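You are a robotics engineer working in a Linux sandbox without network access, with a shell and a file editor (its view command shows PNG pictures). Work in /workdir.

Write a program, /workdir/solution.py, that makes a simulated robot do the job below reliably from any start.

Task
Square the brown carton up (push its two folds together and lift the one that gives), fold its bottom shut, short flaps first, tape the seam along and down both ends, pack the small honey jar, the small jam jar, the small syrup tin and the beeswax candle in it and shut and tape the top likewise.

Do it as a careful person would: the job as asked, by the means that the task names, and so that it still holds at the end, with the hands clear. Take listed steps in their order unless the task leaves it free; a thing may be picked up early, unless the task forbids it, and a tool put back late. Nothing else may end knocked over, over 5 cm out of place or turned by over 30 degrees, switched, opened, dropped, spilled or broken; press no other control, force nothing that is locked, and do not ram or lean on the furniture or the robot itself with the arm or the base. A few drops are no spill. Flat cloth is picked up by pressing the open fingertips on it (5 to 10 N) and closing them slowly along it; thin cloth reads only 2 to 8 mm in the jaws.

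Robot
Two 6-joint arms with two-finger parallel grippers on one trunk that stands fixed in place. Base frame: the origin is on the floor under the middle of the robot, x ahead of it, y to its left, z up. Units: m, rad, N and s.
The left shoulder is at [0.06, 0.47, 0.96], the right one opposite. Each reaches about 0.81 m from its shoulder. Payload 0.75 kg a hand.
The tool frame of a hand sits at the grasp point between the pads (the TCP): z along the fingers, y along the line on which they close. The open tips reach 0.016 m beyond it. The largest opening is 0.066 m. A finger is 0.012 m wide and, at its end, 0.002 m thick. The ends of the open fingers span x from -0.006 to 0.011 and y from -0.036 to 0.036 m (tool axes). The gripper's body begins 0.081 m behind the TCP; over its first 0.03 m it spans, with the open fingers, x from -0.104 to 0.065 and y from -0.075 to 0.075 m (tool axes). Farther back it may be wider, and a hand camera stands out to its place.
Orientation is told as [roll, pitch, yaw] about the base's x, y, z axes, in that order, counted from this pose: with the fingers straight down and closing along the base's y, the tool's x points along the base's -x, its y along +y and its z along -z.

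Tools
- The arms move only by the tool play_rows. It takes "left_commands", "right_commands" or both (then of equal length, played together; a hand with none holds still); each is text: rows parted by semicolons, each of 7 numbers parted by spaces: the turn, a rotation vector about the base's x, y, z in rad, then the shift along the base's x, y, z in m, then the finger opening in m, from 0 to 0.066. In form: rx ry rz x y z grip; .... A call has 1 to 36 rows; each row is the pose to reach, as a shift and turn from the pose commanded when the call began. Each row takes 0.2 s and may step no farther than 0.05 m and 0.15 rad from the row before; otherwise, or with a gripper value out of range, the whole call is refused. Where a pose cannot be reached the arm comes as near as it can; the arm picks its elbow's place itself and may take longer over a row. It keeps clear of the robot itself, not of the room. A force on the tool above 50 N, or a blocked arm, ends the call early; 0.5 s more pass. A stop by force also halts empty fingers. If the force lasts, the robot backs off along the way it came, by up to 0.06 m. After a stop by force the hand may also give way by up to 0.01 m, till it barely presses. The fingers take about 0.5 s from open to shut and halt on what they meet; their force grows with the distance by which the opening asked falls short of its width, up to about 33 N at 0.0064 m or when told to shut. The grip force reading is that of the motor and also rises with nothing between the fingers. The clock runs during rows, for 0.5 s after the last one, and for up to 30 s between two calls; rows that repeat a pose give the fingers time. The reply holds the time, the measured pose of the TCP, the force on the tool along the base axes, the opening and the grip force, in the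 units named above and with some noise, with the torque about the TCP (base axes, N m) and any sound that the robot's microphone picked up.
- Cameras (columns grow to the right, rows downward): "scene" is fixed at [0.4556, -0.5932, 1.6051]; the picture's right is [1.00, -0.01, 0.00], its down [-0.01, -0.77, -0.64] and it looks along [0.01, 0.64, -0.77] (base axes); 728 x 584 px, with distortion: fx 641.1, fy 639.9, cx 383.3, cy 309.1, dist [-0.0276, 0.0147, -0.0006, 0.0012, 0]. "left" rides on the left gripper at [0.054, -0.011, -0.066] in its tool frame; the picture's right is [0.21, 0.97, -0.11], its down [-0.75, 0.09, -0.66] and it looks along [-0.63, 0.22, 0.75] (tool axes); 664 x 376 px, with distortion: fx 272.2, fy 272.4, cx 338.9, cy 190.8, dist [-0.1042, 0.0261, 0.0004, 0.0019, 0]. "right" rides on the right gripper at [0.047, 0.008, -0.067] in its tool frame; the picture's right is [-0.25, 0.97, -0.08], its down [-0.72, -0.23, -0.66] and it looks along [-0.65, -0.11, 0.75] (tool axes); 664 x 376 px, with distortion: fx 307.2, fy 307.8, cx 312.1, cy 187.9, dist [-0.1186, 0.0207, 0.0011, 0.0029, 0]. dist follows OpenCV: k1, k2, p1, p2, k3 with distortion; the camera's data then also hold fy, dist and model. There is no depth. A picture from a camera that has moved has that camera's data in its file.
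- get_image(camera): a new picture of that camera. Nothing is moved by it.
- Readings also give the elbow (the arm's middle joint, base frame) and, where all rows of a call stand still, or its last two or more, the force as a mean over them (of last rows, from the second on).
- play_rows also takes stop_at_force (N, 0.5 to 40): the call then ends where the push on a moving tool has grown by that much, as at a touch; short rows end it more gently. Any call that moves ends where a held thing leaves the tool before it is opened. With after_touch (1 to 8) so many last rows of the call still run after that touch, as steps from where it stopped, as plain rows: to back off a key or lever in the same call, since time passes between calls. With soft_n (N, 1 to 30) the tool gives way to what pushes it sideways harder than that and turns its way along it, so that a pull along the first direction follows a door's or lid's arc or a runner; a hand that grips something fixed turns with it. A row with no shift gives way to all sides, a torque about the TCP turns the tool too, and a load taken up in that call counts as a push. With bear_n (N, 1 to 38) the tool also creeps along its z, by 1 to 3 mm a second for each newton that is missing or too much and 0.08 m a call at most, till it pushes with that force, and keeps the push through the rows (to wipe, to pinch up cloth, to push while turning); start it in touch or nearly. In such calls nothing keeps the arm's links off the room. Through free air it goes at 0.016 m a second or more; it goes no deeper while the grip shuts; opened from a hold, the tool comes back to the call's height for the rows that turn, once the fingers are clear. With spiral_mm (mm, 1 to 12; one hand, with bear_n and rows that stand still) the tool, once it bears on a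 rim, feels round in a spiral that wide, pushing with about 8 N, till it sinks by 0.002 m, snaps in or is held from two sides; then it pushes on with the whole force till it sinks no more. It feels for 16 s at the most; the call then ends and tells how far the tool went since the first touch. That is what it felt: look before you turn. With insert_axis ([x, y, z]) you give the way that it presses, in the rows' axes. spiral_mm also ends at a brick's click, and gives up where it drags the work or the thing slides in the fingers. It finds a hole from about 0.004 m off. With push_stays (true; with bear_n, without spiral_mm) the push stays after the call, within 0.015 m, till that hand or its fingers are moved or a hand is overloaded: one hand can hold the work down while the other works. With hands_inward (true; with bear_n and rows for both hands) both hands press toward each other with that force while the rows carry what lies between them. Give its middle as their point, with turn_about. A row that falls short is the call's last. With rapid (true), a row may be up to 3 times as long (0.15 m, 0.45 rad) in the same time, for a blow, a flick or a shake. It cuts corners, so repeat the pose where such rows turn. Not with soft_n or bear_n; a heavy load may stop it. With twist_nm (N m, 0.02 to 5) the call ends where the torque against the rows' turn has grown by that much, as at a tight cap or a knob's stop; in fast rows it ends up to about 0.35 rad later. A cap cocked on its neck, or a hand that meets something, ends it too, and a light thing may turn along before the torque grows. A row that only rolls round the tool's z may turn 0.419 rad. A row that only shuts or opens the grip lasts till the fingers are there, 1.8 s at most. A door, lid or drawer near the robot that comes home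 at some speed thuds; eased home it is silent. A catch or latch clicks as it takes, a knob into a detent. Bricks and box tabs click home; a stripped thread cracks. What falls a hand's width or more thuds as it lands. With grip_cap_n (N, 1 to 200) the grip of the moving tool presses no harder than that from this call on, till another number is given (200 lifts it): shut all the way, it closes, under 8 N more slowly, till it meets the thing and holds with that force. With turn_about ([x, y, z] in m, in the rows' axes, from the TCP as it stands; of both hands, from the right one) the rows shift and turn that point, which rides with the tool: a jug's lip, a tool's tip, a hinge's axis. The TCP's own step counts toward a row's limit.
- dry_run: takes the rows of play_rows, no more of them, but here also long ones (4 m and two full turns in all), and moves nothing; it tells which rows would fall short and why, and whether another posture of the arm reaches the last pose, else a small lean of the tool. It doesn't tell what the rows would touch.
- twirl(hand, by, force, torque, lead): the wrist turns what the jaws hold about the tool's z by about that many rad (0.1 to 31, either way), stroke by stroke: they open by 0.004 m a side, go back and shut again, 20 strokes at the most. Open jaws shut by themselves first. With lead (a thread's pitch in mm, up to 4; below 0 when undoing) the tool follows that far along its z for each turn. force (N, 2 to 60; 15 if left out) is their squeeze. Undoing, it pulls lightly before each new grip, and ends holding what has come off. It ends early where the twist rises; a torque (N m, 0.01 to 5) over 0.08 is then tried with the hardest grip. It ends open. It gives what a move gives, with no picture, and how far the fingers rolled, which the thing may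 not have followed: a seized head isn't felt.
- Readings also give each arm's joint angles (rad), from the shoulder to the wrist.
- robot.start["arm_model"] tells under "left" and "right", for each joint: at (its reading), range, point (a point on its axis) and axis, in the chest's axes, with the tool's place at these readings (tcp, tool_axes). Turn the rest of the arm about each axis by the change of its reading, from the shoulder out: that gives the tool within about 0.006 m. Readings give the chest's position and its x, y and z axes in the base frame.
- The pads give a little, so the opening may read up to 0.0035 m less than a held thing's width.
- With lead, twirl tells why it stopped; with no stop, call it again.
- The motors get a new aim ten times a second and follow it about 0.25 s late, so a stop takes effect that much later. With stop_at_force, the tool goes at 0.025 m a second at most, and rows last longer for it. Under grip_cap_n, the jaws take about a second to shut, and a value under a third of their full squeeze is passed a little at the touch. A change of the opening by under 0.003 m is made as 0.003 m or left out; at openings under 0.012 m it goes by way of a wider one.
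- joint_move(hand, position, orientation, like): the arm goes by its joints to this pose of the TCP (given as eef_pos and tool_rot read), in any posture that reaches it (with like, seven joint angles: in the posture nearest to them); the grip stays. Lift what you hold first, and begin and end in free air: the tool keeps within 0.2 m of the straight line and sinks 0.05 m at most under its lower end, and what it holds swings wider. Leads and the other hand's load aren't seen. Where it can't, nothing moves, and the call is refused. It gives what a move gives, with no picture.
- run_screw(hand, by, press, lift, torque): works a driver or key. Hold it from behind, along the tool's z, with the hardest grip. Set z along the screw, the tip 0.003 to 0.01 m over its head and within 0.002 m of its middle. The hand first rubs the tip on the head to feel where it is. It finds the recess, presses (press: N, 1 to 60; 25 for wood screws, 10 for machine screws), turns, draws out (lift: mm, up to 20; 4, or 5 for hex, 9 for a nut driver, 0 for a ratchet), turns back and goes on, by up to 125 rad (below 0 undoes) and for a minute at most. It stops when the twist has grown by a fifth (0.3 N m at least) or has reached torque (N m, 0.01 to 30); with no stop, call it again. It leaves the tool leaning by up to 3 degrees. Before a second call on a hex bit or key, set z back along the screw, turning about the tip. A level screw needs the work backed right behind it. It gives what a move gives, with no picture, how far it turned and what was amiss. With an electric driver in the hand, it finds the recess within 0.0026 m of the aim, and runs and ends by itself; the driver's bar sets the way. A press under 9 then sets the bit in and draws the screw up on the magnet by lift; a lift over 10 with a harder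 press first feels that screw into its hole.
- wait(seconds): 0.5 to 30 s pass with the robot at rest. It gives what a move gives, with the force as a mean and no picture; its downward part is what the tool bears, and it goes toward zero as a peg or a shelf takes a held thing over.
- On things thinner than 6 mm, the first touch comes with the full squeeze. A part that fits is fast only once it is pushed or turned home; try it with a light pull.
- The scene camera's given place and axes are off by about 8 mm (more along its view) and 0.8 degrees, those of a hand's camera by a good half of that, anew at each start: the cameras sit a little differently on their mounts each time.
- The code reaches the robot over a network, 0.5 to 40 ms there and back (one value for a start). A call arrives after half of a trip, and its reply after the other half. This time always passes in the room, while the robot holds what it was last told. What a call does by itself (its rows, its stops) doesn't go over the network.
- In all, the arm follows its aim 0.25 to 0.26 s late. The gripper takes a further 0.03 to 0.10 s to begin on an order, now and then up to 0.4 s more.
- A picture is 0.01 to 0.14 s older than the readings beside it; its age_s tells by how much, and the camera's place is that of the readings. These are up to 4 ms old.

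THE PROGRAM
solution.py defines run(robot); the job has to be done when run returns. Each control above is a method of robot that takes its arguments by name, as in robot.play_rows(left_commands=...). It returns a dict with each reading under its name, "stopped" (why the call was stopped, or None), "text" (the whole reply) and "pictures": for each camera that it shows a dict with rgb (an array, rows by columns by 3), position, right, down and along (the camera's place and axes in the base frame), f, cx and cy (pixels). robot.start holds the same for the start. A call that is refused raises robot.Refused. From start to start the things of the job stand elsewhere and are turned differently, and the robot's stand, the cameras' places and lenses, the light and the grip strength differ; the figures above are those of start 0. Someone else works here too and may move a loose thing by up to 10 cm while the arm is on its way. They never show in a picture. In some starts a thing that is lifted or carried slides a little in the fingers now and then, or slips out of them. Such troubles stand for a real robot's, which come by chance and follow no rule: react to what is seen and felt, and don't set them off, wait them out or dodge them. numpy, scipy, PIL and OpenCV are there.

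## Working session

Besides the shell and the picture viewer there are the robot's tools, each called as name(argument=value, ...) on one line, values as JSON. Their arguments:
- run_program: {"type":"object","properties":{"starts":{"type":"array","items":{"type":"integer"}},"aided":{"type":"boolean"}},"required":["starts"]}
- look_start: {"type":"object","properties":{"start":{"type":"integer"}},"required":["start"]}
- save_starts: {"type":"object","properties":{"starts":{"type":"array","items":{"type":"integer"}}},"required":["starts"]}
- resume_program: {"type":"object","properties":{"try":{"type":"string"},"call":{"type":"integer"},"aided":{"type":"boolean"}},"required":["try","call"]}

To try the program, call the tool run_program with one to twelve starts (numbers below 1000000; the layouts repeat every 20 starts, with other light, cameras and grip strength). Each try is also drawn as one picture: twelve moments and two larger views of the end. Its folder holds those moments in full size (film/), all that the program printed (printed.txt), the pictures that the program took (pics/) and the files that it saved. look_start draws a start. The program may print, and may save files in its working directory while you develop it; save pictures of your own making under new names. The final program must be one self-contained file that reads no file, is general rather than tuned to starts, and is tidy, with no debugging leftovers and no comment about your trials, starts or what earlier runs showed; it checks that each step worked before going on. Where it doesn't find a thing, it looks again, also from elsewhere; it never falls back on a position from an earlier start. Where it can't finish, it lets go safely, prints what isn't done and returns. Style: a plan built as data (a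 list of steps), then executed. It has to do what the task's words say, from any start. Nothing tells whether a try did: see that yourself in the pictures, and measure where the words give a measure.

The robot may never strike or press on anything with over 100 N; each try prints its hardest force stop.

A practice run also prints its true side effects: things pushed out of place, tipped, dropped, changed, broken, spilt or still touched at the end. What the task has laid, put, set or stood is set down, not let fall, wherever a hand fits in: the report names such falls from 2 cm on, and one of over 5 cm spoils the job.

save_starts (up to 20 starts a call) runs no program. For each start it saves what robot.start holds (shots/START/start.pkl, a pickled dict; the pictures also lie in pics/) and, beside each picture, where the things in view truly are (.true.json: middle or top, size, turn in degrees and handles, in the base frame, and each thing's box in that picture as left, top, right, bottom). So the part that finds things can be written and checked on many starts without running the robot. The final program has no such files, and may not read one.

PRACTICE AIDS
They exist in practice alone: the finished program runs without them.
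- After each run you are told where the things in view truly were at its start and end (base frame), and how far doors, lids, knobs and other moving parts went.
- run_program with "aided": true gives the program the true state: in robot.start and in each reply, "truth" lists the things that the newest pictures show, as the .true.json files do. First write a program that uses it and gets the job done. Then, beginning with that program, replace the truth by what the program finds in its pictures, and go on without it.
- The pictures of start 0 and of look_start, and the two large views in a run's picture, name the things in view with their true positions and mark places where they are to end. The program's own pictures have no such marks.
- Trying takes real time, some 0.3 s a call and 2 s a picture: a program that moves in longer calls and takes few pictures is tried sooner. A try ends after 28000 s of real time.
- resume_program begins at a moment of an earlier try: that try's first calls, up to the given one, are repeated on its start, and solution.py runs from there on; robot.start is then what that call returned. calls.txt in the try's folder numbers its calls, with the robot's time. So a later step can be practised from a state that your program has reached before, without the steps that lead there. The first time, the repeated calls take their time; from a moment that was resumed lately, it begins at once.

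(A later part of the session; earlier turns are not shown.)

```bash
cd /workdir/dev; sed -n 275,445p p7_job.py
```

```text
        self.let_go(arm)

    def bring(self, station, leeway):
        """Makes sure that the carton stands near enough to a workplace. Drawn along its seam it might tip, so that way it is slid."""
        target = self.workplace(*station)
        for again in range(4):
            self.inspect()
            way = apart(self.carton.foot, target)
            if way < leeway + 0.003 * again:
                return
            if abs((target.inv() @ self.carton.foot.p)[1]) > 0.8 * way:
                self.slide(target)
            else:
                self.drag(target, again)
        raise Trouble("the carton does not stay at its workplace")

    def fold_first(self):
        """With the right hand holding the far flap, pushes the carton square and folds the left short flap so far in that it stays down.

        A flap that jams shows that the carton is not square yet; then the right hand turns the far wall till it is free.
        """
        left, right = self.arms
        if not right.has_card:
            self.bring(ACROSS, 0.03)

            def gripped(tilt):
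                pose = self.carton.frame @ self.carton.grip(0, deg(self.carton.flaps[0]), -1, tilt)
                return [backed(pose, 0.05), pose]

            self.pinch(right, gripped(*self.easiest(right, gripped, variants((20, 30, 40, 48))))[1], 0.05)
        self.inspect(left)
        clearance = 0.03 + HALF_WIDTH * abs(math.tan(self.carton.shear[0]))
        carton = standing(self.carton.foot @ Pose(self.carton.skew), 0, self.carton.on_flaps)
        carton.flaps, hold = self.carton.flaps, right.goal
        corner = carton.frame @ Pose((HALF_WIDTH, HALF_LENGTH, 0))
        squarer = [corner @ Pose(R=spin(Z, math.copysign(turn, self.carton.shear[0]))) @ corner.inv() @ hold for turn in (2, 4, 6, 8, 10)]

        def push(angle, off=0.003):
            reach, tilt, x = (np.interp(angle, (22, 60, 92, 112, 145), values) for values in
                              ((0.066, 0.066, 0.06, 0.046, 0.038), (52, 52, 62, 48, 21), (0.032, 0.028, 0.028, 0.01, 0.002)))
            return carton.frame @ Pose(carton.on_flap(1, angle, reach, off, -x), aim(-90, tilt))

        self.travel(left, push(0, clearance), OPEN)
        self.carton = carton
        self.work({left: [push(0)]})
        for angles, least, opening, extra in (((15, 30), 0, OPEN, 0), ((45, 60, 75, 90), 85, 0.056, 0),
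                                              ((105, 120, 133, 145), 105, 0.05, 0), ((145,), 0, 0.05, 0.15)):
            path = [push(angle) for angle in angles]
            self.work({left: [(pose, opening) for pose in self.bending(left, 1, path, extra)], right: self.against(right, hold, 1, path)}, step=0.01)
            while squarer and carton.flap_through(1, carton.frame.inv() @ left.pose.p)[0] < least:
                hold = squarer.pop(0)
                self.work({right: self.against(right, hold, 1, path[-1:])})
        self.work({left: [push(120), push(90), push(80, 0.04)], right: [hold]}, step=0.02)
        carton.flaps[1] = rad(84)
        self.let_go(right)

    def fold_long(self):
        """The left hand turns the far flap over the short ones, which the right hand presses down by turns; then the near flap follows."""
        left, right = self.arms
        self.inspect()
        if self.carton.flaps[1] < rad(62) and self.carton.flaps[LONG_FLAPS].max() < rad(10):
            self.fold_first()
        self.bring(ACROSS, 0.05); self.mark("across")
        carton = self.carton
        frame = carton.frame

        def gripped(tilt, *angles):
            return [frame @ carton.grip(0, angle, 1, tilt, 180) for angle in angles or (0, 25, 50, 74)]

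        def short(side, angle, reach, x=0.013):
            return frame @ Pose(carton.on_flap(side, angle, reach, 0.003) + X * x, spin(X, 16) @ spin(-Y, 15) @ aim(-25, 0))

        def far(turn, tilt):
            return [frame @ Pose(carton.on_flap(0, angle, 0.045, off, -0.02), aim(turn, tilt)) for angle, off in ((72, 0.05), (72, 0.003), (90, 0.003))]

        def near(turn, tilt):
            return [frame @ Pose(carton.on_flap(2, angle, np.interp(angle, (45, 90), (0.068, 0.052)), 0.003), aim(turn, tilt))
                    for angle in np.linspace(deg(carton.flaps[2]) - 15, 90, 8)]

        tilt, = self.easiest(left, gripped, variants((62, 70, 55)))
        hold, = gripped(tilt, deg(carton.flaps[0]))
        self.pinch(left, hold, 0.04)
        first, *path = [short(3, angle, np.interp(angle, (30, 70), (0.056, 0.066)), 0.045) for angle in np.linspace(deg(carton.flaps[3]) - 30, 96, 7)]
        self.travel(right, first, 0.0)
        path.append(short(3, 96, 0.06))
        self.work({right: self.bending(right, 3, path), left: self.against(left, hold, 3, path)})
        self.work({left: gripped(tilt, 12, 24)})
        for side, angle in ((1, 40), (3, 52)):
            self.work({right: [short(4 - side, 55, 0.072), short(side, 55, 0.072), right.pressing(short(side, 92, 0.072), Z * -4)]})
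            self.work({left: gripped(tilt, angle - 7, angle)})
        self.go({right: [backed(short(3, 92, 0.072), 0.11)]})
        self.work({left: gripped(tilt, 60, 74)})
        carton.flaps[[0, 1, 3]] = np.radians([72, 88, 88])
        over, *flat = far(*self.easiest(right, far, variants((103, 90, 115), (38, 45, 30))))
        self.travel(right, over)
        self.work({right: [flat[0], right.pressing(flat[0], Z * -5)]})
        self.work({left: [(*gripped(tilt, 70), 0.012)] * 2 + [backed(*gripped(tilt, 70), 0.06)]}, step=0.015)
        self.work({right: [right.pressing(flat[1], Z * -22 * self.firmness)]})
        carton.flaps[[0, 1, 3]] = rad(90)
        first, *path = near(*self.easiest(left, near, variants((-40, -25, -55), (36, 28, 20))))
        self.travel(left, first, 0.0)
        self.work({left: self.bending(left, 2, path[:3])})
        self.work({left: self.bending(left, 2, path[3:]) + [left.pressing(path[-1], Z * -9)]})
        self.go({left: [path[-1] + Z * 0.085], right: [flat[1], flat[1] + Z * 0.085]}, step=0.015)
        carton.flaps[:] = np.radians([50, 87, 50, 87]); self.peek("folded")

    # ------------------------------------------------------------ taping

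    def lift_gun(self):
        right = self.right

        def grasp():
            ways = [way[1:] for way in self.grasps(self.gun) if way[1] is right]
            if not ways:
                raise Trouble("the right hand cannot get at the tape gun")
            return ways[0]

        self.pick(self.gun, grasp)
        self.go({right: [self.hoisted(right.goal + Z * -0.03)]}, step=0.01)

    def take_gun(self):
        right = self.right
        self.lift_gun()
        self.travel(right, right.place(GUN_UP))
        self.swing(right, right.place(GUN_READY), GUN_READY)

    def return_gun(self):
        right = self.right
        if right.q[4] < 0:
            self.travel(right, right.place(GUN_READY))
            self.swing(right, right.place(GUN_UP), GUN_UP)
        if right in self.held and self.held[right][0] is self.gun:
            self.shift_gun(0)
            self.travel(right, self.hoisted(self.gun.home @ self.held[right][1].inv())); self.gunsay("hoisted %.4f" % (right.width - self.held[right][2]), Pose())
            self.put(right, self.gun.home)
            self.release(right)

    def hoisted(self, pose):
        """The hand's pose so high over this one that the gun's nose is free however it sags; from now on the arm allows for that."""
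        right, held = self.right, self.held[self.right][1]
        right.bulk = np.vstack([carried(self.gun.balls, held @ self.gun.sagged(angle)) for angle in (0, 22, 45)])
        return pose + (Z * 0.17 + (right.shoulder - pose.p) * (0.065, 0.065, 0))

    def straighten_gun(self, top):
        """The heavy gun sags in the jaws when it is lifted; now that it hangs, a left fingertip pushes it back by its side plate."""
        left, right = self.arms
        self.travel(right, self.gun_at(top, 0.03, 0.09, 20))
        held = self.held[right][1]

        def nudge(turn, tilt):
            return [Pose(right.pose @ held @ self.gun.sagged(angle) @ self.gun.plate, top.R @ aim(turn, tilt)) for angle in (55, 40, 25, 10, 0)]

        first, *path = nudge(*self.easiest(left, nudge, variants((-130, -120), (75, 85, 65))))
        self.travel(left, first, 0.0); self.gunsay("sagged", top)
        self.work({left: path}, step=0.01)
        self.settle({left: path[-1]}); self.gunsay("straight", top); self.peek("settled")
        self.go({left: [backed(path[-2], 0.06)]})
        right.bulk, self.held[right], self.give = carried(self.gun.balls, held), (self.gun, held, right.width), 0.0

    def gun_at(self, top, *station):
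        """The hand's pose that has the roller at the station."""
        return top @ Pose(X * self.tape_aim) @ self.gun.rolling(*station) @ self.held[self.right][1].inv()

    def roller_over(self, top):
        return top.inv() @ self.right.pose @ self.held[self.right][1] @ self.gun.roller

    def shift_gun(self, give, slide=0.0):
        """Takes note that the gun stands turned in the jaws by that much; it walks out of them a little as it turns."""
        gun, held, width = self.held[self.right]
        turn, self.give, pivot = give - self.give, give, held.inv().p
        held = held @ Pose(pivot, spin(Z, turn)) @ Pose(X * (slide + 0.00027 * abs(turn)) - pivot)
```

```bash
cd /workdir/dev; cat p8_plan.py; cat p4_carton.py; awk '$1>=218 && $1<=233' ../runs/132_start955/trace.txt | cut -c1-330; sed -n 1,3p ../runs/132_start955/trace.txt | cut -c1-300
```

```text
# ---------------------------------------------------------------- the plan

Step = collections.namedtuple("Step", "name act check", defaults=(None,))
TRIES = 5
# Ranges of a flap's angle.
UP, OUT, HALF_DOWN, DOWN_IN = (-45, 30), (-45, 3), (32, 100), (68, 140)


def make_plan(job):
    def shutting(face):
        return [Step(f"fold the {face}'s first short flap", job.fold_first, partial(job.expect, 6, UP, DOWN_IN, UP)),
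                Step(f"fold the {face}'s other flaps", job.fold_long, partial(job.expect, 6, HALF_DOWN, DOWN_IN, HALF_DOWN, DOWN_IN)),
                Step(f"tape the {face}", job.tape, job.check_tape)]

    return [Step("find the carton, the things and the tape gun", job.survey),
            Step("square the carton up", job.square_up, partial(job.expect, 60)),
            Step("stand the carton bottom up", job.stand_up, partial(job.expect, 50)),
            *shutting("bottom"),
            Step("turn the carton over", job.turn_over, partial(job.expect, 8, UP, UP, UP, UP)),
            Step("bend the top's long flaps out", job.flare, partial(job.expect, 8, OUT, UP, OUT, UP)),
            *(Step(f"pack the {item.name}", partial(job.pack, item), partial(job.check_packed, item)) for item in job.items),
            *shutting("top"),
            Step("take the hands clear", job.clear_hands)]


def succeeds(name, *actions):
    """Runs the actions till one of them fails, for whatever reason, and tells what went wrong."""
    try:
        for action in filter(None, actions):
            action()
    except Exception as trouble:
        print(f"Could not {name}: {trouble}"); note("TROUBLE", name, [f.lineno for f in traceback.extract_tb(trouble.__traceback__)][1:-1], str(trouble)[:90])
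        return False
    return True


def carry_out(job, step):
    job.firmness = 1.0
    for job.attempt in range(TRIES):
        if succeeds(step.name, step.act, step.check):
            return True
        if not any(succeeds("take the hands clear", job.clear_hands) for _ in range(3)):
            break
    return False


def run(robot):
    job = Job(robot)
    undone = list(itertools.dropwhile(partial(carry_out, job), make_plan(job)))
    print("Not done: " + "; ".join(step.name for step in undone) if undone else "The job is done.")


# ---------------------------------------------------------------- the opened carton

HALF_WIDTH, HALF_LENGTH, HALF_HEIGHT, FLAP, CARD = 0.0868, 0.1218, 0.0505, 0.0866, 0.0035
SHORT_HINGE = 0.0467
LONG_FLAPS, SHORT_FLAPS = [0, 2], [1, 3]
ACROSS_SEAM = np.linspace(-0.048, 0.048, 25)
# Points round a panel, the ways along its edges and the ways out, as shares of its middle and its half sides.
PANEL_EDGES = np.stack([(X + out + along * share, along, out) for along, out in ((Y, Z), (Y, -Z), (Z, Y), (Z, -Y))
                        for share in np.linspace(-0.85, 0.85, 10 if along[1] else 5)], axis=1)
# Which of the eight panels' points lie on the flaps' free edges.
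FREE_EDGES = np.outer(np.arange(8) >= 4, PANEL_EDGES[2, :, 2] >= 0).ravel()


class Carton:
    """The opened carton. Its frame is at its middle, y along the seam and z toward the flaps that are worked on.

    Sides 0 to 3 face +x, +y, -x and -y. A flap's angle counts inward from upright.
    """

    def __init__(self, place):
        self.place = np.array(place, float)
        self.shear = np.zeros(1)
        self.flaps = np.zeros(4)
        self.lying = False
        self.on_flaps = True
        self.taped = False

    def moved(self, foot):
        """A copy that stands at this frame on the table."""
        carton = copy.deepcopy(self)
        carton.place = np.r_[foot.p, rad(heading(foot.R[:, 0]))]
        return carton

    @property
    def foot(self):
        """The frame on the table under its middle."""
        return table_frame(self.place)

    @property
    def frame(self):
        return self.foot @ self.tipped(0 if self.lying else 90)

    @property
    def top(self):
        """The frame at the middle of the seam."""
        return self.frame @ Pose(Z * (HALF_HEIGHT + CARD / 2))

    def tipped(self, degrees):
        """Its frame over the table when it is raised so far from lying on its near wall."""
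        side = HALF_WIDTH * math.cos(self.shear[0]) + CARD / 2
        end = HALF_HEIGHT + (FLAP if self.on_flaps else CARD / 2)
        return Pose(Z * (side * math.cos(rad(degrees)) + end * math.sin(rad(degrees))), spin(Y, degrees - 90))

    @property
    def skew(self):
        """How far the shear has shifted the far wall."""
        return HALF_WIDTH * vec(math.cos(self.shear[0]) - 1, math.sin(self.shear[0]), 0)

    def hinge(self, side):
        """The middle of a flap's hinge, half the hinge as a vector, and the way inward."""
        across_carton = HALF_WIDTH * vec(math.cos(self.shear[0]), math.sin(self.shear[0]), 0)
        middle, half = (across_carton, Y * HALF_LENGTH) if side in LONG_FLAPS else (Y * HALF_LENGTH, -across_carton)
        sign = 1 if side < 2 else -1
        height = HALF_HEIGHT if side in LONG_FLAPS else SHORT_HINGE
        return middle * sign + Z * height, half * sign, unit(np.cross(Z, half * sign))

    def on_flap(self, side, degrees, reach, off=0.0, along=0.0):
        """A point off the outer face of a flap at this angle, that far from its hinge."""
        middle, half, inward = self.hinge(side)
        c, s = math.cos(rad(degrees)), math.sin(rad(degrees))
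        return middle + unit(half) * along + reach * (c * Z + s * inward) + off * (s * Z - c * inward)

    def grip(self, side, degrees, end, tilt, roll=0):
        """The fingertips' pose that pinches a long flap from the left (1) or right (-1), at its very end if no short flap stands there."""
        hinge = Pose(self.hinge(side)[0], spin(Y, degrees * (side - 1)))
        return hinge @ Pose((0, end * (0.09 if self.flaps[2 - end] > 1 else 0.045), 0.057), aim(-90 * end, tilt, roll))

    def flap_through(self, side, point):
        """The angle of the flap whose outer face touches the point, and the point's distance from the hinge."""
        middle, _, inward = self.hinge(side)
        across_hinge, up = (point - middle) @ inward, (point - middle)[2]
        reach = math.hypot(across_hinge, up)
        return deg(math.atan2(across_hinge, up) + 0.003 / reach), reach

    def resistance(self, side, point, extra=0.0):
        """The force at this point that bends the flap from where it rests to there."""
        angle, reach = self.flap_through(side, point)
        rest = deg(self.flaps[side])
        torque = np.interp(angle, (rest, 15 + rest + abs(rest) / 2), (0, 0.28 if side in LONG_FLAPS else 0.2)) + extra
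        return (self.on_flap(side, angle, 0, -1) - self.on_flap(side, angle, 0)) * torque / reach

    def panels(self):
        """Walls, then flaps, each as its middle and two half sides in the base frame."""
        walls, flaps = [], []
        depth = HALF_HEIGHT + FLAP * self.on_flaps
        for side, angle in enumerate(self.flaps):
            middle, half, inward = self.hinge(side)
            up = Z * (middle[2] + depth - 0.004 * (self.on_flaps and side in SHORT_FLAPS)) / 2
            out = (math.cos(angle) * Z + math.sin(angle) * inward) * FLAP / 2
            walls.append((middle - up, half, up))
            flaps.append((middle + out, half - unit(half) * 0.0038, out))
        frame = self.frame
        return np.array(walls + flaps) @ frame.R.T + np.outer((1, 0, 0), frame.p)

    def solids(self):
        return [Solid(Pose(middle, np.column_stack([unit(a), unit(b), unit(np.cross(a, b))])), (norm(a), norm(b), CARD / 2))
                for middle, a, b in self.panels()]

    def edges(self):
        """Points on the edges of all panels, the ways along the edges and the ways out from them."""
        return (PANEL_EDGES[:, None] @ self.panels()).reshape(3, -1, 3)


def edge_field(view, blur):
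    """The way that edges run round each pixel, as a complex number of twice their angle; about 1 long on a clear edge."""
    colours = contrasts(view.smooth)
    slope = np.gradient(colours, axis=0) - 1j * np.gradient(colours, axis=1)
    field = np.sum(slope ** 2, axis=2) / (np.sum(np.abs(slope) ** 2, axis=2) + 0.01)
    return cv2.GaussianBlur(np.dstack([field.real, field.imag]), (0, 0), blur) @ (1, 1j) * math.hypot(1, blur * 0.7)


def edge_fit(carton, fields, shifts=np.zeros((1, 3)), chosen=True):
    """For each shift of the carton and each point on its edges: how clearly a view shows it, or nan where none could."""
    (points, along, _), solids, fits = carton.edges(), carton.solids(), []
    for view, field in fields.items():
        pose = view.pose
        seen = chosen & in_sight(points, pose.p, solids)
        run = (view.project(points[seen] + along[seen] * 0.01, pose) - view.project(points[seen], pose)) @ (1, 1j)
        pixels = view.project(points[seen] + shifts[:, None], pose)
        columns, rows = np.moveaxis(np.clip(pixels + 0.5, 0, view.size - 1).astype(int), -1, 0)
        fit = (field[rows, columns] * np.exp(-2j * np.angle(run))).real
        fits.append(np.where(view.holds(pixels) & view.shows(pixels), fit.clip(0, 1), np.nan))
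    return np.hstack(fits)


def search_place(carton, views, count):
    """Tries places, turns and shears so many steps round those that the carton is thought to have, and keeps the best."""
    fields, steps = {view: edge_field(view, 4) for view in views}, np.arange(-count, count + 1)
    shifts = lattice(steps * 0.01, steps * 0.01, [0]).reshape(-1, 3)
    trials = itertools.product(carton.place + np.outer(steps, (0, 0, 0, rad(4))), carton.shear + np.unique(steps // 2)[:, None] * rad(6))
    results = []
    for carton.place, carton.shear in trials:
        gains = np.nansum(edge_fit(carton, fields, shifts) - 0.2, axis=1)
        results.append((gains.max(), carton.place + np.r_[shifts[gains.argmax()], 0], carton.shear))
    _, carton.place, carton.shear = max(results, key=lambda result: result[0])


def search_flaps(carton, fields):
    """Tries each flap at all angles at which it can rest and keeps the best; in doubt, the one that it is thought to have."""
    for side in LONG_FLAPS + SHORT_FLAPS + LONG_FLAPS:
        expected, results = carton.flaps[side], []
        for carton.flaps[side] in np.radians(range(-40 if side in LONG_FLAPS else -4, 93, 4)):
            surprise = min(abs(carton.flaps[side] - expected), 1.0)
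            results.append((np.nansum(edge_fit(carton, fields, chosen=FREE_EDGES) - 0.3) - 5 * surprise, carton.flaps[side]))
        carton.flaps[side] = max(results)[1]


def refine_carton(carton, views):
    """Fits place, shear and flap angles to the edges that lie near to where they are thought to be."""
    def misses():
        points = carton.edges()[0]
        return np.concatenate([np.sum((view.project(points[good], pose) - found) * weights, axis=1)
                               for view, pose, (good, found, weights) in zip(views, poses, matches)])

    poses = [view.pose for view in views]
    unknowns = [(values, values.copy(), spreads) for values, spreads in
                ((carton.place, vec(0.02, 0.02, 1e-5, 0.1)), (carton.shear, vec(0.1)), (carton.flaps, np.full(4, 1e-4 if carton.taped else 0.05)))]
    for reach in (0.008, 0.005, 0.003):
        points, along, out = carton.edges()
        matches = []
        for view, pose in zip(views, poses):
            found, normals, span, change = strongest_edges(view, points, along, out, reach)
            good = (change > 0.25) & view.holds(found) & in_sight(points, pose.p, carton.solids())
            matches.append((good, found[good], (normals / (1 + span / 2)[:, None])[good]))
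        adjust(unknowns, misses)


def fit_carton(carton, views, count):
    """How well the views show the edges of a copy of the carton that is fitted to them, from 0 to 1, and that copy."""
    carton, fields = copy.deepcopy(carton), {view: edge_field(view, 2) for view in views}
    search_place(carton, views, count)
    refine_carton(carton, views)
    if not carton.taped:
        search_flaps(carton, fields)
    refine_carton(carton, views)
    fit = edge_fit(carton, fields)
    return np.nansum(fit) / max(np.isfinite(fit).sum(), 150), carton


def tape_seen(carton, views):
    """For rows of points across the seam, from one end wall over the top to the other: where the views show tape, and where anything."""
    end = HALF_LENGTH + CARD / 2
    seam = np.vstack([stroke((0, -end, -0.022), (0, -end, -0.008), 3), stroke(Y * -0.11, Y * 0.11, 19), stroke((0, end, -0.012), (0, end, -0.038), 3)])
    points = carton.top @ (seam[:, None] + np.outer(ACROSS_SEAM, X))
    taped = shown = False
    for view in views:
        pixels = view.project(points)
        seen = view.holds(pixels) & view.shows(pixels) & in_sight(points, view.pose.p, carton.solids())
        taped, shown = taped | seen & (view.tones(pixels)[..., :2].sum(axis=-1) > 0.75), shown | seen
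    return taped, shown


def is_whole(taped, shown):
    """Whether the tape that is seen lies over all of the seam and down both ends."""
    middle = len(ACROSS_SEAM) // 2
    return taped[:, middle].mean() >= 0.7 and not (shown & ~taped)[:, middle].any()
L 1 (260,330,1030) (0,-1,1) q(-60,-37,199,0,152,-60) (0,0,0,0,0,0) F(7,-4,3) w0.0659/0
R 1 (380,-166,953) (0,1,0) q(75,32,143,0,140,75) (0,0,0,0,0,0) F(4,5,2) w0.0659/0
L 2 (260,330,1030) (-1,-1,0) q(-60,-37,199,0,152,-60) (0,0,0,0,0,0) F(7,-4,4) w0.0659/0
```

View /workdir/runs/132_start955/film.png

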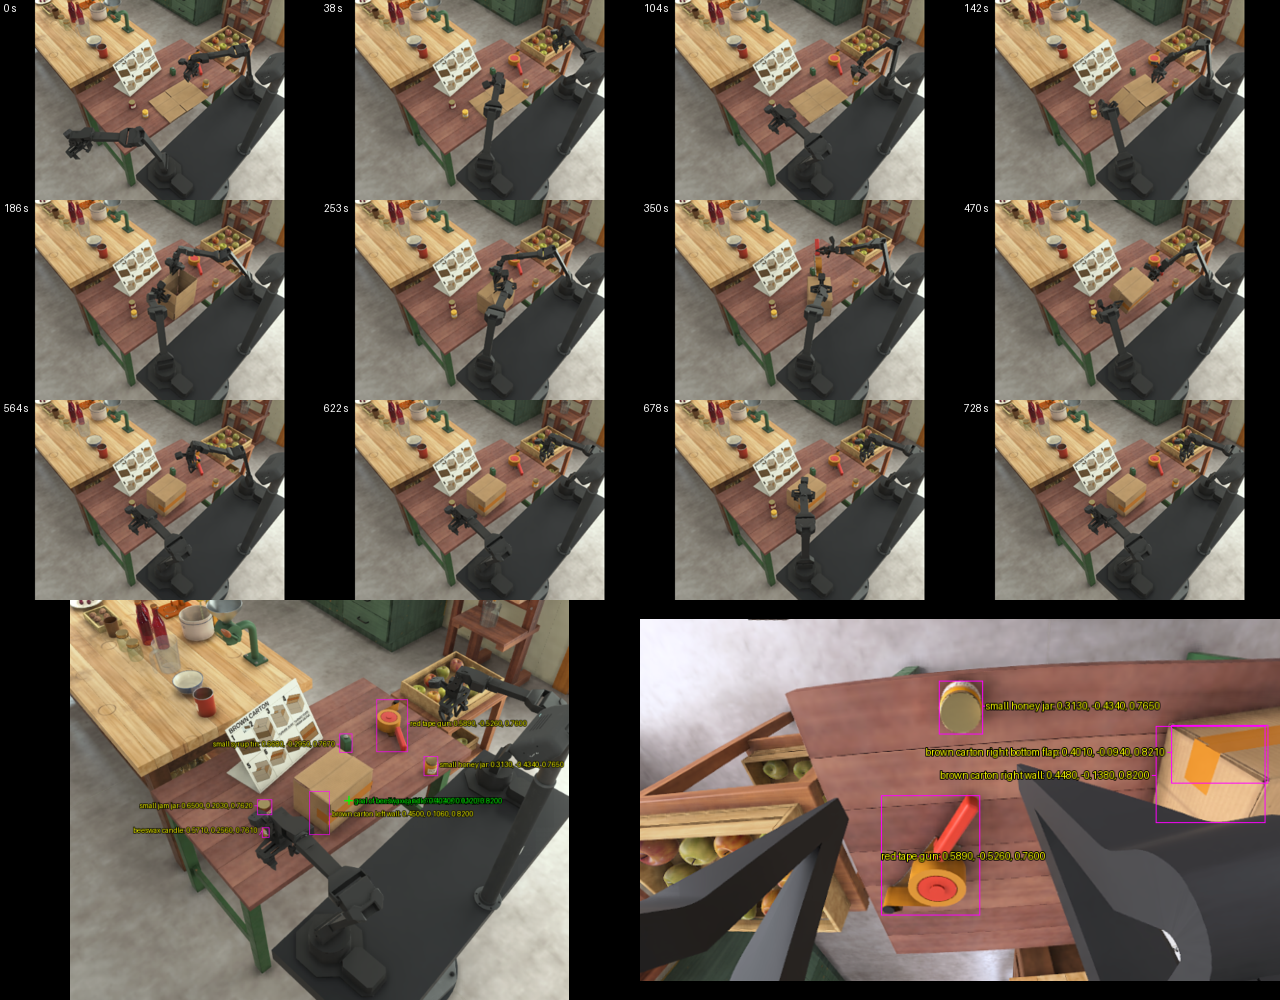

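```bash
cd /workdir/dev; awk '$2>=221 && $2<=229' ../runs/132_start955/trace.txt | cut -c1-200; sed -n 219,232p ../runs/132_start955/calls.txt | cut -c1-200; ls ../runs/132_start955/film ../runs/132_start955/pics | head -30; ls ../runs/132_start955/pics | wc -l; grep -h "carry:180" ../runs/132_start9*/notes.txt | grep -v ",2[0-9]) e" | head -30
```

```text
L 221 (405,148,839) (1,0,-1) q(-33,77,202,-180,140,-79) (0,0,0,1,0,0) F(-6,3,6) w0.0497/0
R 221 (290,-162,1083) (0,0,1) q(90,-12,160,7,139,3) (0,0,0,0,0,0) F(3,2,-3) w0.0659/0
L 222 (405,148,839) (1,0,-1) q(-33,77,202,-180,140,-79) (0,0,-1,1,0,0) F(-6,3,7) w0.0497/0
R 222 (411,-160,839) (-1,-1,0) q(23,78,197,184,144,86) (0,0,0,0,0,0) F(-7,-2,6) w0.0497/0
L 223 (401,111,841) (5,7,-2) q(-43,79,197,-187,137,-81) (2,0,0,0,0,0) F(-6,14,1) w0.0497/0
R 223 (406,-123,841) (5,-8,-2) q(32,79,194,191,141,87) (-2,0,0,-1,0,0) F(-5,-15,1) w0.0497/0
L 224 (406,117,814) (4,5,107) q(-40,87,191,-183,139,235) (2,-28,10,0,-1,-97) F(-6,9,-2) w0.0500/1
R 224 (406,-117,815) (4,-8,110) q(34,85,191,195,140,-231) (-2,-28,8,-2,1,98) F(9,-6,-4) w0.0500/1
L 225 (406,117,814) (10,9,2) q(-40,87,191,-183,139,235) (3,0,0,0,1,0) F(-4,11,9) w0.0500/0
R 225 (406,-117,815) (8,-7,2) q(34,85,191,195,140,-231) (-2,0,0,1,1,0) F(-6,-12,9) w0.0497/0
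L 226 (410,149,822) (-1,1,-5) q(-32,83,196,-177,141,235) (0,1,0,0,0,0) F(7,-4,-9) w0.0497/0
R 226 (410,-149,822) (-1,1,-4) q(26,81,196,189,142,-231) (0,1,0,1,0,0) F(8,3,-9) w0.0497/0
L 227 (290,162,998) (0,0,0) q(-96,-10,188,6,107,-3) (0,0,0,0,0,0) F(0,0,-5) w0.0659/0
R 227 (410,-149,822) (-1,0,-4) q(26,81,196,189,142,-231) (0,1,0,1,0,-1) F(8,3,-8) w0.0497/0
L 229 (290,162,998) (0,0,0) q(-96,-10,188,6,107,-3) (0,0,0,0,0,0) F(1,0,-5) w0.0659/0
R 229 (290,-162,998) (0,1,0) q(90,-10,187,7,111,3) (0,0,0,0,0,0) F(0,-1,-4) w0.0659/0
219 446.4 s get_image
220 446.4 s get_image
221 453.9 s play_rows
222 460.7 s play_rows
223 462.2 s play_rows
224 470.1 s play_rows
225 474.6 s play_rows
226 475.9 s play_rows
227 480.9 s play_rows
228 480.9 s get_image
229 485.8 s play_rows
230 485.8 s get_image
231 485.8 s get_image
232 500.8 s play_rows
../runs/132_start955/film:
00_0s.png
01_38s.png
02_104s.png
03_142s.png
04_186s.png
05_253s.png
06_350s.png
07_470s.png
08_564s.png
09_622s.png
10_678s.png
11_728s.png

../runs/132_start955/pics:
000_left.json
000_left.png
000_right.json
000_right.png
000_scene.json
000_scene.png
004_left.json
004_left.png
005_right.json
005_right.png
006_scene.json
006_scene.png
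008_left.json
008_left.png
009_right.json
182
carry:1802 L(1,125,-27) e(6,8,-1) F(-3,16,0) R(3,-125,-27) e(8,-8,-1) F(-6,-15,2) 
carry:1804 L(3,126,30) e(8,9,-3) F(-5,18,7) R(0,-124,30) e(5,-7,-2) F(-6,-16,8) 
carry:1802 L(1,124,-26) e(6,7,-1) F(-4,15,0) R(3,-125,-27) e(8,-9,-1) F(-7,-15,3) 
carry:1802 L(0,126,-27) e(5,8,-1) F(-4,16,2) R(2,-125,-27) e(7,-8,-1) F(-6,-15,3) 
carry:1802 L(3,125,-28) e(7,8,-2) F(-6,16,-1) R(2,-125,-27) e(7,-8,-1) F(-6,-15,3) 
carry:1802 L(0,124,-28) e(4,6,-2) F(-6,16,-1) R(2,-126,-27) e(6,-9,-1) F(-6,-15,4) 
carry:1802 L(1,125,-27) e(6,8,-1) F(-7,17,0) R(3,-125,-26) e(8,-8,0) F(-7,-16,4) 
carry:1802 L(1,123,-26) e(6,6,0) F(-5,15,0) R(3,-126,-27) e(8,-9,-1) F(-7,-15,4) 
carry:1802 L(0,125,-28) e(4,8,-2) F(-4,14,-1) R(1,-125,-28) e(5,-7,-1) F(-7,-14,3) 
carry:1802 L(0,124,-28) e(5,7,-2) F(-6,14,1) R(0,-125,-28) e(5,-8,-2) F(-6,-15,1) 
carry:1804 L(6,126,35) e(10,9,2) F(-4,11,9) R(4,-124,35) e(8,-7,2) F(-6,-12,9) 
carry:1802 L(1,125,-27) e(6,7,-1) F(-5,15,2) R(1,-126,-29) e(6,-9,-3) F(-4,-16,0) 
carry:1804 L(1,125,31) e(5,8,-1) F(-6,13,7) R(0,-124,30) e(5,-7,-2) F(-8,-15,8) 
```

```bash
cd /workdir/dev; cat dj.py; cat w.py; cat mont.py
```

```text
# ======== dev harness
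import pickle, io, glob, os, time, traceback
np.set_printoptions(suppress=True, linewidth=200, precision=3)
def tdict(r): return {t["name"].replace("brown carton ", ""): t for t in (r.get("truth") or [])}
def flat_frame(T):
    a = np.array(T["back wall"]["pivot"]); b = np.array(T["left wall"]["centre"])
    ey = unit((b - a) * [1, 1, 0]); ex = np.cross(ey, Z); o = a + ey * 0.29; o[2] = a[2] - 0.0095
    return Pose(o, np.column_stack([ex, ey, Z]))
def ints(v): return "(" + ",".join("%d" % round(x) for x in v) + ")"
class Pk(pickle.Pickler):
    def persistent_id(s, o):
        if isinstance(o, type) and globals().get(o.__name__) is o and o.__module__ == Pose.__module__: return o.__name__
        if isinstance(o, Spy): return "robot"
class Unpk(pickle.Unpickler):
    def persistent_load(s, n): return None if n == "robot" else globals()[n]
def dumps(o):
    f = io.BytesIO(); Pk(f).dump(o); return f.getvalue()
def loads(b): return Unpk(io.BytesIO(b)).load()
def records(path):
    with open(path, "rb") as f:
        while True:
            try: yield pickle.load(f)
            except EOFError: return
class Spy:
    """wraps the robot: keeps the truth, logs the pictures"""
    def __init__(s, robot): s.r = robot; s.start = robot.start; s.Refused = robot.Refused; s.T = tdict(robot.start); s.first = dict(s.T); s.n = 0; s.fresh = {}
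    def __getattr__(s, name):
        def call(**k):
            r = getattr(s.r, name)(**k); s.n += 1; s.fresh = tdict(r); s.T.update(s.fresh); s.first = {**s.T, **s.first}; s.last = r
            if name != "get_image":
                odd = [l for l in r["text"].split("\n") if not l.startswith(("clock", "left_", "right_", "chest", "left joints", "right joints", "stops so"))]
                if odd: note("TEXT", s.n, " | ".join(odd)[:200])
            return r
        return call
def note_score(thing, score): thing.score = score
def note(*a):
    with open("notes.txt", "a") as f: print(*a, file=f)
def true_carton(T, M, like):
    """carton model from the truth, with the conventions of the model like"""
    k = {n: M @ np.array(T[n + " wall"]["centre"]) for n in ("left", "right", "back")}; c = (k["left"] + k["right"]) / 2; F = like.frame
    ey = unit(k["left"] - k["right"]); sy = np.sign(ey @ F.R[:, 1]); u = unit(k["back"] - c); su = np.sign(u @ F.R[:, 0])
    C = Carton(np.r_[c[:2], like.place[2], rad(heading(ey * sy) - 90)]); C.on_flaps, C.lying = like.on_flaps, like.lying; C.shear[0] = math.asin(u @ ey * su * sy)
    end = "bottom" if like.on_flaps else "top"; names = [("back", "front")[int(su < 0)], ("left", "right")[int(sy < 0)], ("back", "front")[int(su > 0)], ("left", "right")[int(sy > 0)]]
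    C.flaps = np.radians([T.get(f"{n} {end} flap", dict(now=0))["now"] for n in names]); C.dz = c[2] - C.frame.p[2]
    return C
def cdiff(C, D): return "%s yaw%.0f sh%.0f/%.0f fl%s/%s" % (ints((C.place - D.place)[:3] @ table_frame(D.place).R * 1000), deg(wrap(C.place[3] - D.place[3])), deg(C.shear[0]), deg(D.shear[0]), ints(np.degrees(C.flaps)), ints(np.degrees(D.flaps)))
def harness(Base):
    class DevJob(Base):
        def __init__(s, robot):
            super().__init__(Spy(robot)); s.M = Pose(); s.tag = "start"; s.done = []
            if robot.start["clock"] > 0.5:
                key = np.r_[robot.start["left_eef_pos"], robot.start["right_eef_pos"]]; best = (9, None)
                for f in sorted(glob.glob("/workdir/runs/*/marks.pkl"))[::-1][:80]:
                    for st in records(f):
                        d = norm(st["key"] - key) + 0.00002 * abs(st["clock"] - robot.start["clock"])
                        if d < best[0]: best = (d, st, f)
                spy = s.robot; s.__dict__.update(loads(best[1]["state"])); s.inspected = None; s.robot = spy; spy.T = {**best[1]["T"], **spy.T}; s.take(dict(robot.start, stopped=None))
                print("resumed", best[2].split("/")[-2], best[1]["tag"], "%.4f" % best[0]); assert best[0] < 0.02
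        def take(s, r):
            goals = [(a.goal, a.q_sent) for a in s.arms]; f = open("trace.txt", "a")
            try: super().take(r)
            finally:
                for a, (g, q) in zip(s.arms, goals): print(a.name[0].upper(), s.robot.n, ints(g.p * 1000), ints((a.pose.p - g.p) * 1000), "q" + ints(q * 100), ints((a.q - q) * 100), "F" + ints(a.force), "w%.4f/%.0f" % (a.width, r[a.name + "_gripper_force"]), file=f)
        def state(s): return dumps({k: v for k, v in s.__dict__.items() if k not in ("robot", "reply", "views")})
        def mark(s, tag):
            note("MARK", tag, "call", s.robot.n, "t=%.1f" % s.reply["clock"]); s.tag = tag
            pickle.dump(dict(tag=tag, n=s.robot.n, clock=s.reply["clock"], key=np.r_[s.reply["left_eef_pos"], s.reply["right_eef_pos"]], state=s.state(), T=s.robot.T, reply={k: v for k, v in s.reply.items() if k != "pictures"}), open("marks.pkl", "ab"))
        def look(s, *eyes):
            views = []
            for eye in eyes:
                for v in super().look(eye):
                    views.append(v); p = s.robot.last["pictures"][v.camera.name]
                    pickle.dump(dict(n=s.robot.n, tag=s.tag, cam=v.camera.name, pic={k: x for k, x in p.items() if k != "rgb"}, T=dict(s.robot.T), fresh=list(s.robot.fresh), state=s.state()), open("looks.pkl", "ab"))
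            return views
        def true(s, name): return next((t for k, t in s.robot.T.items() if name in k), None)
        def err(s, th):
            t = s.true(th.name)
            if th.place is None: return th.name[:2] + " MISS%.2f" % getattr(th, "score", 0)
            if not t: return th.name[:2] + "?"
            e = th.frame.inv() @ (s.M @ np.array(t["centre"])) * 1000; e[2] = (deg(th.place[3]) - t["yaw"] + 90) % 180 - 90
            return "%s%.2f/%d%s" % (th.name[:2], th.score, getattr(th, "support", 0), ints(e if len(th.yaws) > 1 else e[:2]))
        def survey(s):
            super().survey()
            if "back wall" in s.robot.T:
                s.M = s.flat.frame @ flat_frame(s.robot.T).inv(); pickle.dump(s.robot.first, open("truth.pkl", "wb"))
                note(ints((s.M @ s.flat.frame.p - s.flat.frame.p) * 1000), ints(s.table.half[:2] * 200), "scene" in s.cameras, *[s.err(t) for t in (s.gun, *s.items)])
        def track(s, views):
            g = s.carton; r = super().track(views)
            try: note("track", "moved%.0f" % (apart(g.frame, s.carton.frame) * 1000), cdiff(s.carton, true_carton(s.robot.T, s.M, s.carton)) if s.robot.T else cdiff(s.carton, g))
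            except KeyError: pass
            return r
        def peek(s, tag=None):
            tag = tag or "%s:%d" % [(f.name, f.lineno) for f in traceback.extract_stack()][-3]
            s.say(tag, F=s.carton.frame)
            if s.robot.T: note("   ", cdiff(s.carton, true_carton(s.robot.T, s.M, s.carton)).split(" fl")[0])
        def gunsay(s, tag, top):
            R = s.right; held = s.held[R][1]; G = R.pose @ held; g = s.robot.fresh.get("red tape gun"); t = ""
            if g and "handles" in g:
                dc = G.inv() @ (s.M @ np.array(g["centre"])) - Z * 0.029; dh = G.inv() @ (s.M @ np.array(g["handles"][0])) - vec(-.094, -.0168, 0.029); w = np.cross(X, dc - dh) / 0.094
                D = true_carton(s.robot.T, s.M, s.carton).frame @ Pose(Z * (HALF_HEIGHT + CARD / 2))
                t = "true%s slip%s%s carton%s" % (ints(D.inv() @ (G @ Pose(dc + Z * 0.029, rotv(w)) @ (s.gun.roller - Z * 0.029)) * 1000), ints(dc * 1000), ints(np.degrees(w[1:])), ints(top.inv() @ D.p * 1000))
            note(tag, ints(top.inv() @ (G @ s.gun.roller) * 1000), "F" + ints(R.force @ top.R), t, "g%.0f" % s.give)
        def pick(s, th, choose):
            r = super().pick(th, choose); note("picked", th.name, r[0].name, "w%.3f" % r[0].width, "score %.2f" % th.score, s.reply[r[0].name + "_gripper_force"]); return r
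        def find_again(s, th, views, radius):
            ok = super().find_again(th, views, radius); note("again", len(views), ok, s.err(th) if s.robot.T else "%s %.2f" % (th.name, th.score)); return ok
        def angles(s):
            return " ".join("%s=%.0f" % ("".join(w[0] if w != "back" else "k" for w in n.split()[:2]), t["now"]) for n, t in sorted(s.robot.T.items()) if "now" in t and abs(t["now"]) > 1.6 and n not in ("back wall", "right wall"))
        def say(s, tag="", arms=None, F=Pose()):
            note(tag, *["%s%s e%s F%s" % (a.name[0].upper(), ints(F.inv() @ a.pose.p * 1000), ints((a.pose.p - a.goal.p) @ F.R * 1000), ints(a.force @ F.R)) for a in (s.arms if arms is None else arms)], s.angles())
    return DevJob
TAGS = "survey square_up stand_up fold_first fold_long tape turn_over flare pack:a:0 pack:b:1 pack:c:2 pack:d:3 fold_first:top fold_long:top tape:top clear".split()
def dev_run(robot, last="clear"):
    j = harness(Job)(robot)
    for name, step in zip(TAGS, make_plan(j)):
        if name not in j.done:
            if not carry_out(j, step): print("NOT DONE", name); break
            j.done.append(name); j.mark(name)
        if name == last: print("reached", last); break
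    return j
FOUND = []
def note_patch(share): FOUND[:] = [share]
def note_found(f): FOUND.append(f)
def note_mask(s): globals()["SIGHTS"] = s
def rep(it):
    F=FOUND[1:]; out="patch %.2f n%d"%(FOUND[0], len(SIGHTS) if F else 0)
    if not F: return out
    b=max(F,key=lambda f:f[0])
    for k,p in enumerate(it.landings):
        f=max((f for f in F if f[3] is p),key=lambda f:f[0],default=None)
        if f: out+=" | %s%d g%.0f f%.2f %s y%.0f"%("*"*(f is b),k,f[0],f[1],ints(f[2][:2]*1000),deg(f[2][3]))
    r=[f for f in F if f[3] is b[3] and abs(wrap(f[2][3]-b[2][3]))>2.5]
    if r and b[3] is not UPRIGHT: out+=" rev g%.0f"%max(f[0] for f in r)
    return out
"""offline: loads all parts + harness; looks(run_dir) rebuilds the views"""
import glob as _g, os as _o, sys
for _f in sorted(_g.glob("/workdir/dev/p[0-9]_*.py")) + ["/workdir/dev/dj.py"]: exec(compile(open(_f).read(), _f, "exec"))
sys.path.insert(0, "/workdir/dev"); from plot import grid
def rdir(run, n=""): return sorted(_g.glob(f"/workdir/runs/{run:03d}_*{n}"))[0]
class State: pass
def state(blob):
    j = object.__new__(globals().get("Job", Worker)); j.__dict__.update(loads(blob)); return j
def looks(d, j=None, tags=None):
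    """views of a run, tied to the cameras of state j (default: last mark)"""
    j = j or state(list(records(d + "/marks.pkl"))[-1]["state"]); cams = {c.name: c for c in j.cameras.values()}; out = []
    files = [f for f in sorted(_g.glob(d + "/pics/*.png"), key=lambda f: int(_o.path.basename(f).split("_")[0]))]; R = list(records(d + "/looks.pkl")); files = files[-len(R):]
    for r, f in zip(R, files):
        if r["cam"] not in cams or (tags and r["tag"] not in tags): continue
        assert r["cam"] in f
        then = state(r["state"]); c = cams[r["cam"]]
        if c.arm: a = getattr(then, c.name); keep = c.arm.reading, c.arm.q; c.arm.reading, c.arm.q = a.reading, a.q
        v = View(c, dict(r["pic"], rgb=cv2.imread(f)[..., ::-1].copy())); v.then, v.T, v.tag, v.n, v.fresh = then, r["T"], r["tag"], r["n"], r["fresh"]; out.append(v)
        if c.arm: c.arm.reading, c.arm.q = keep
    return j, out
def draw(v, P=(), col=(0, 255, 0), im=None, s=1, px=False):
    if im is None: im = cv2.resize(v.rgb[..., ::-1], None, fx=s, fy=s, interpolation=cv2.INTER_CUBIC if s > 1 else cv2.INTER_AREA)
    if len(P):
        for u in (P if px else v.project(np.reshape(P, (-1, 3)))):
            if v.holds(u): cv2.circle(im, tuple((((u + .5) * s - .5) * 16).astype(int)), 16, col, -1, cv2.LINE_AA, 4)
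    return im
def patch(v, im, c, r=0.05, size=100):
    k = r * v.focus[0] / (v.pose.inv() @ c)[2]; u = v.project(c); h = size / 2
    return cv2.warpAffine(im, np.array([[k / h, 0, u[0] - k], [0, k / h, u[1] - k]]), (size, size), flags=cv2.WARP_INVERSE_MAP | cv2.INTER_LINEAR)
import sys, cv2, numpy as np
out, cols, w = sys.argv[1], int(sys.argv[2]), int(sys.argv[3])
ims = []
for f in sys.argv[4:]:
    f, _, crop = f.partition(":")
    im = cv2.imread(f)
    if crop:
        a, b, c, d = map(int, crop.split(",")); im = im[b:d, a:c]
    im = cv2.resize(im, (w, int(im.shape[0] * w / im.shape[1])), interpolation=cv2.INTER_AREA if w < im.shape[1] else cv2.INTER_CUBIC)
    cv2.putText(im, f.split("/")[-1][:-4], (4, 14), 0, 0.5, (0, 255, 255), 1)
    ims.append(im)
rows = []
for i in range(0, len(ims), cols):
    r = ims[i:i + cols]; h = max(x.shape[0] for x in r)
    r = [np.pad(x, ((0, h - x.shape[0]), (0, 0), (0, 0))) for x in r] + [np.zeros((h, w, 3), np.uint8)] * (cols - len(r))
    rows.append(np.hstack(r))
cv2.imwrite("/workdir/my/" + out + ".png", np.vstack(rows))
```

```bash
cd /workdir/dev; python3 -c "
import cv2; print(cv2.imread('../runs/132_start955/film/07_470s.png').shape)"; ls ../runs/132_start955/pics | grep -E "^2(1|2|3)[0-9]_.*png" | tr '\n' ' '; grep -h -A1 "carry:1802.*,-2[0-9]) e" ../runs/132_start9*/notes.txt ../runs/125_start*/notes.txt | grep 1804; python3 mont.py a 2 640 ../runs/132_start955/film/07_470s.png:250,120,560,400 ../runs/132_start955/film/09_622s.png:250,120,560,400
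```

```text
(400, 640, 3)
236_left.png 238_right.png 239_scene.png carry:1804 L(3,126,30) e(8,9,-3) F(-5,18,7) R(0,-124,30) e(5,-7,-2) F(-6,-16,8) 
carry:1804 L(0,125,29) e(5,8,-3) F(-6,12,6) R(0,-124,31) e(4,-7,-2) F(-7,-12,6) 
carry:1804 L(0,125,32) e(4,8,0) F(-6,12,4) R(0,-124,29) e(5,-7,-4) F(-6,-13,5) 
carry:1804 L(3,125,30) e(8,8,-2) F(-8,16,8) R(2,-125,28) e(6,-7,-4) F(-6,-16,5) 
carry:1804 L(1,126,30) e(6,8,-2) F(-6,11,5) R(0,-123,28) e(4,-6,-4) F(-7,-12,5) 
carry:1804 L(1,125,29) e(6,8,-3) F(-8,14,7) R(-1,-124,29) e(4,-7,-3) F(-8,-14,7) 
carry:1804 L(2,126,29) e(7,9,-3) F(-4,13,5) R(0,-123,29) e(4,-6,-3) F(-8,-14,8) 
carry:1804 L(1,125,30) e(5,8,-2) F(-6,13,7) R(-1,-123,29) e(4,-6,-3) F(-8,-14,6) 
carry:1804 L(6,126,35) e(10,9,2) F(-4,11,9) R(4,-124,35) e(8,-7,2) F(-6,-12,9) 
carry:1804 L(1,125,31) e(5,8,-1) F(-6,13,7) R(0,-124,30) e(5,-7,-2) F(-8,-15,8) 
```

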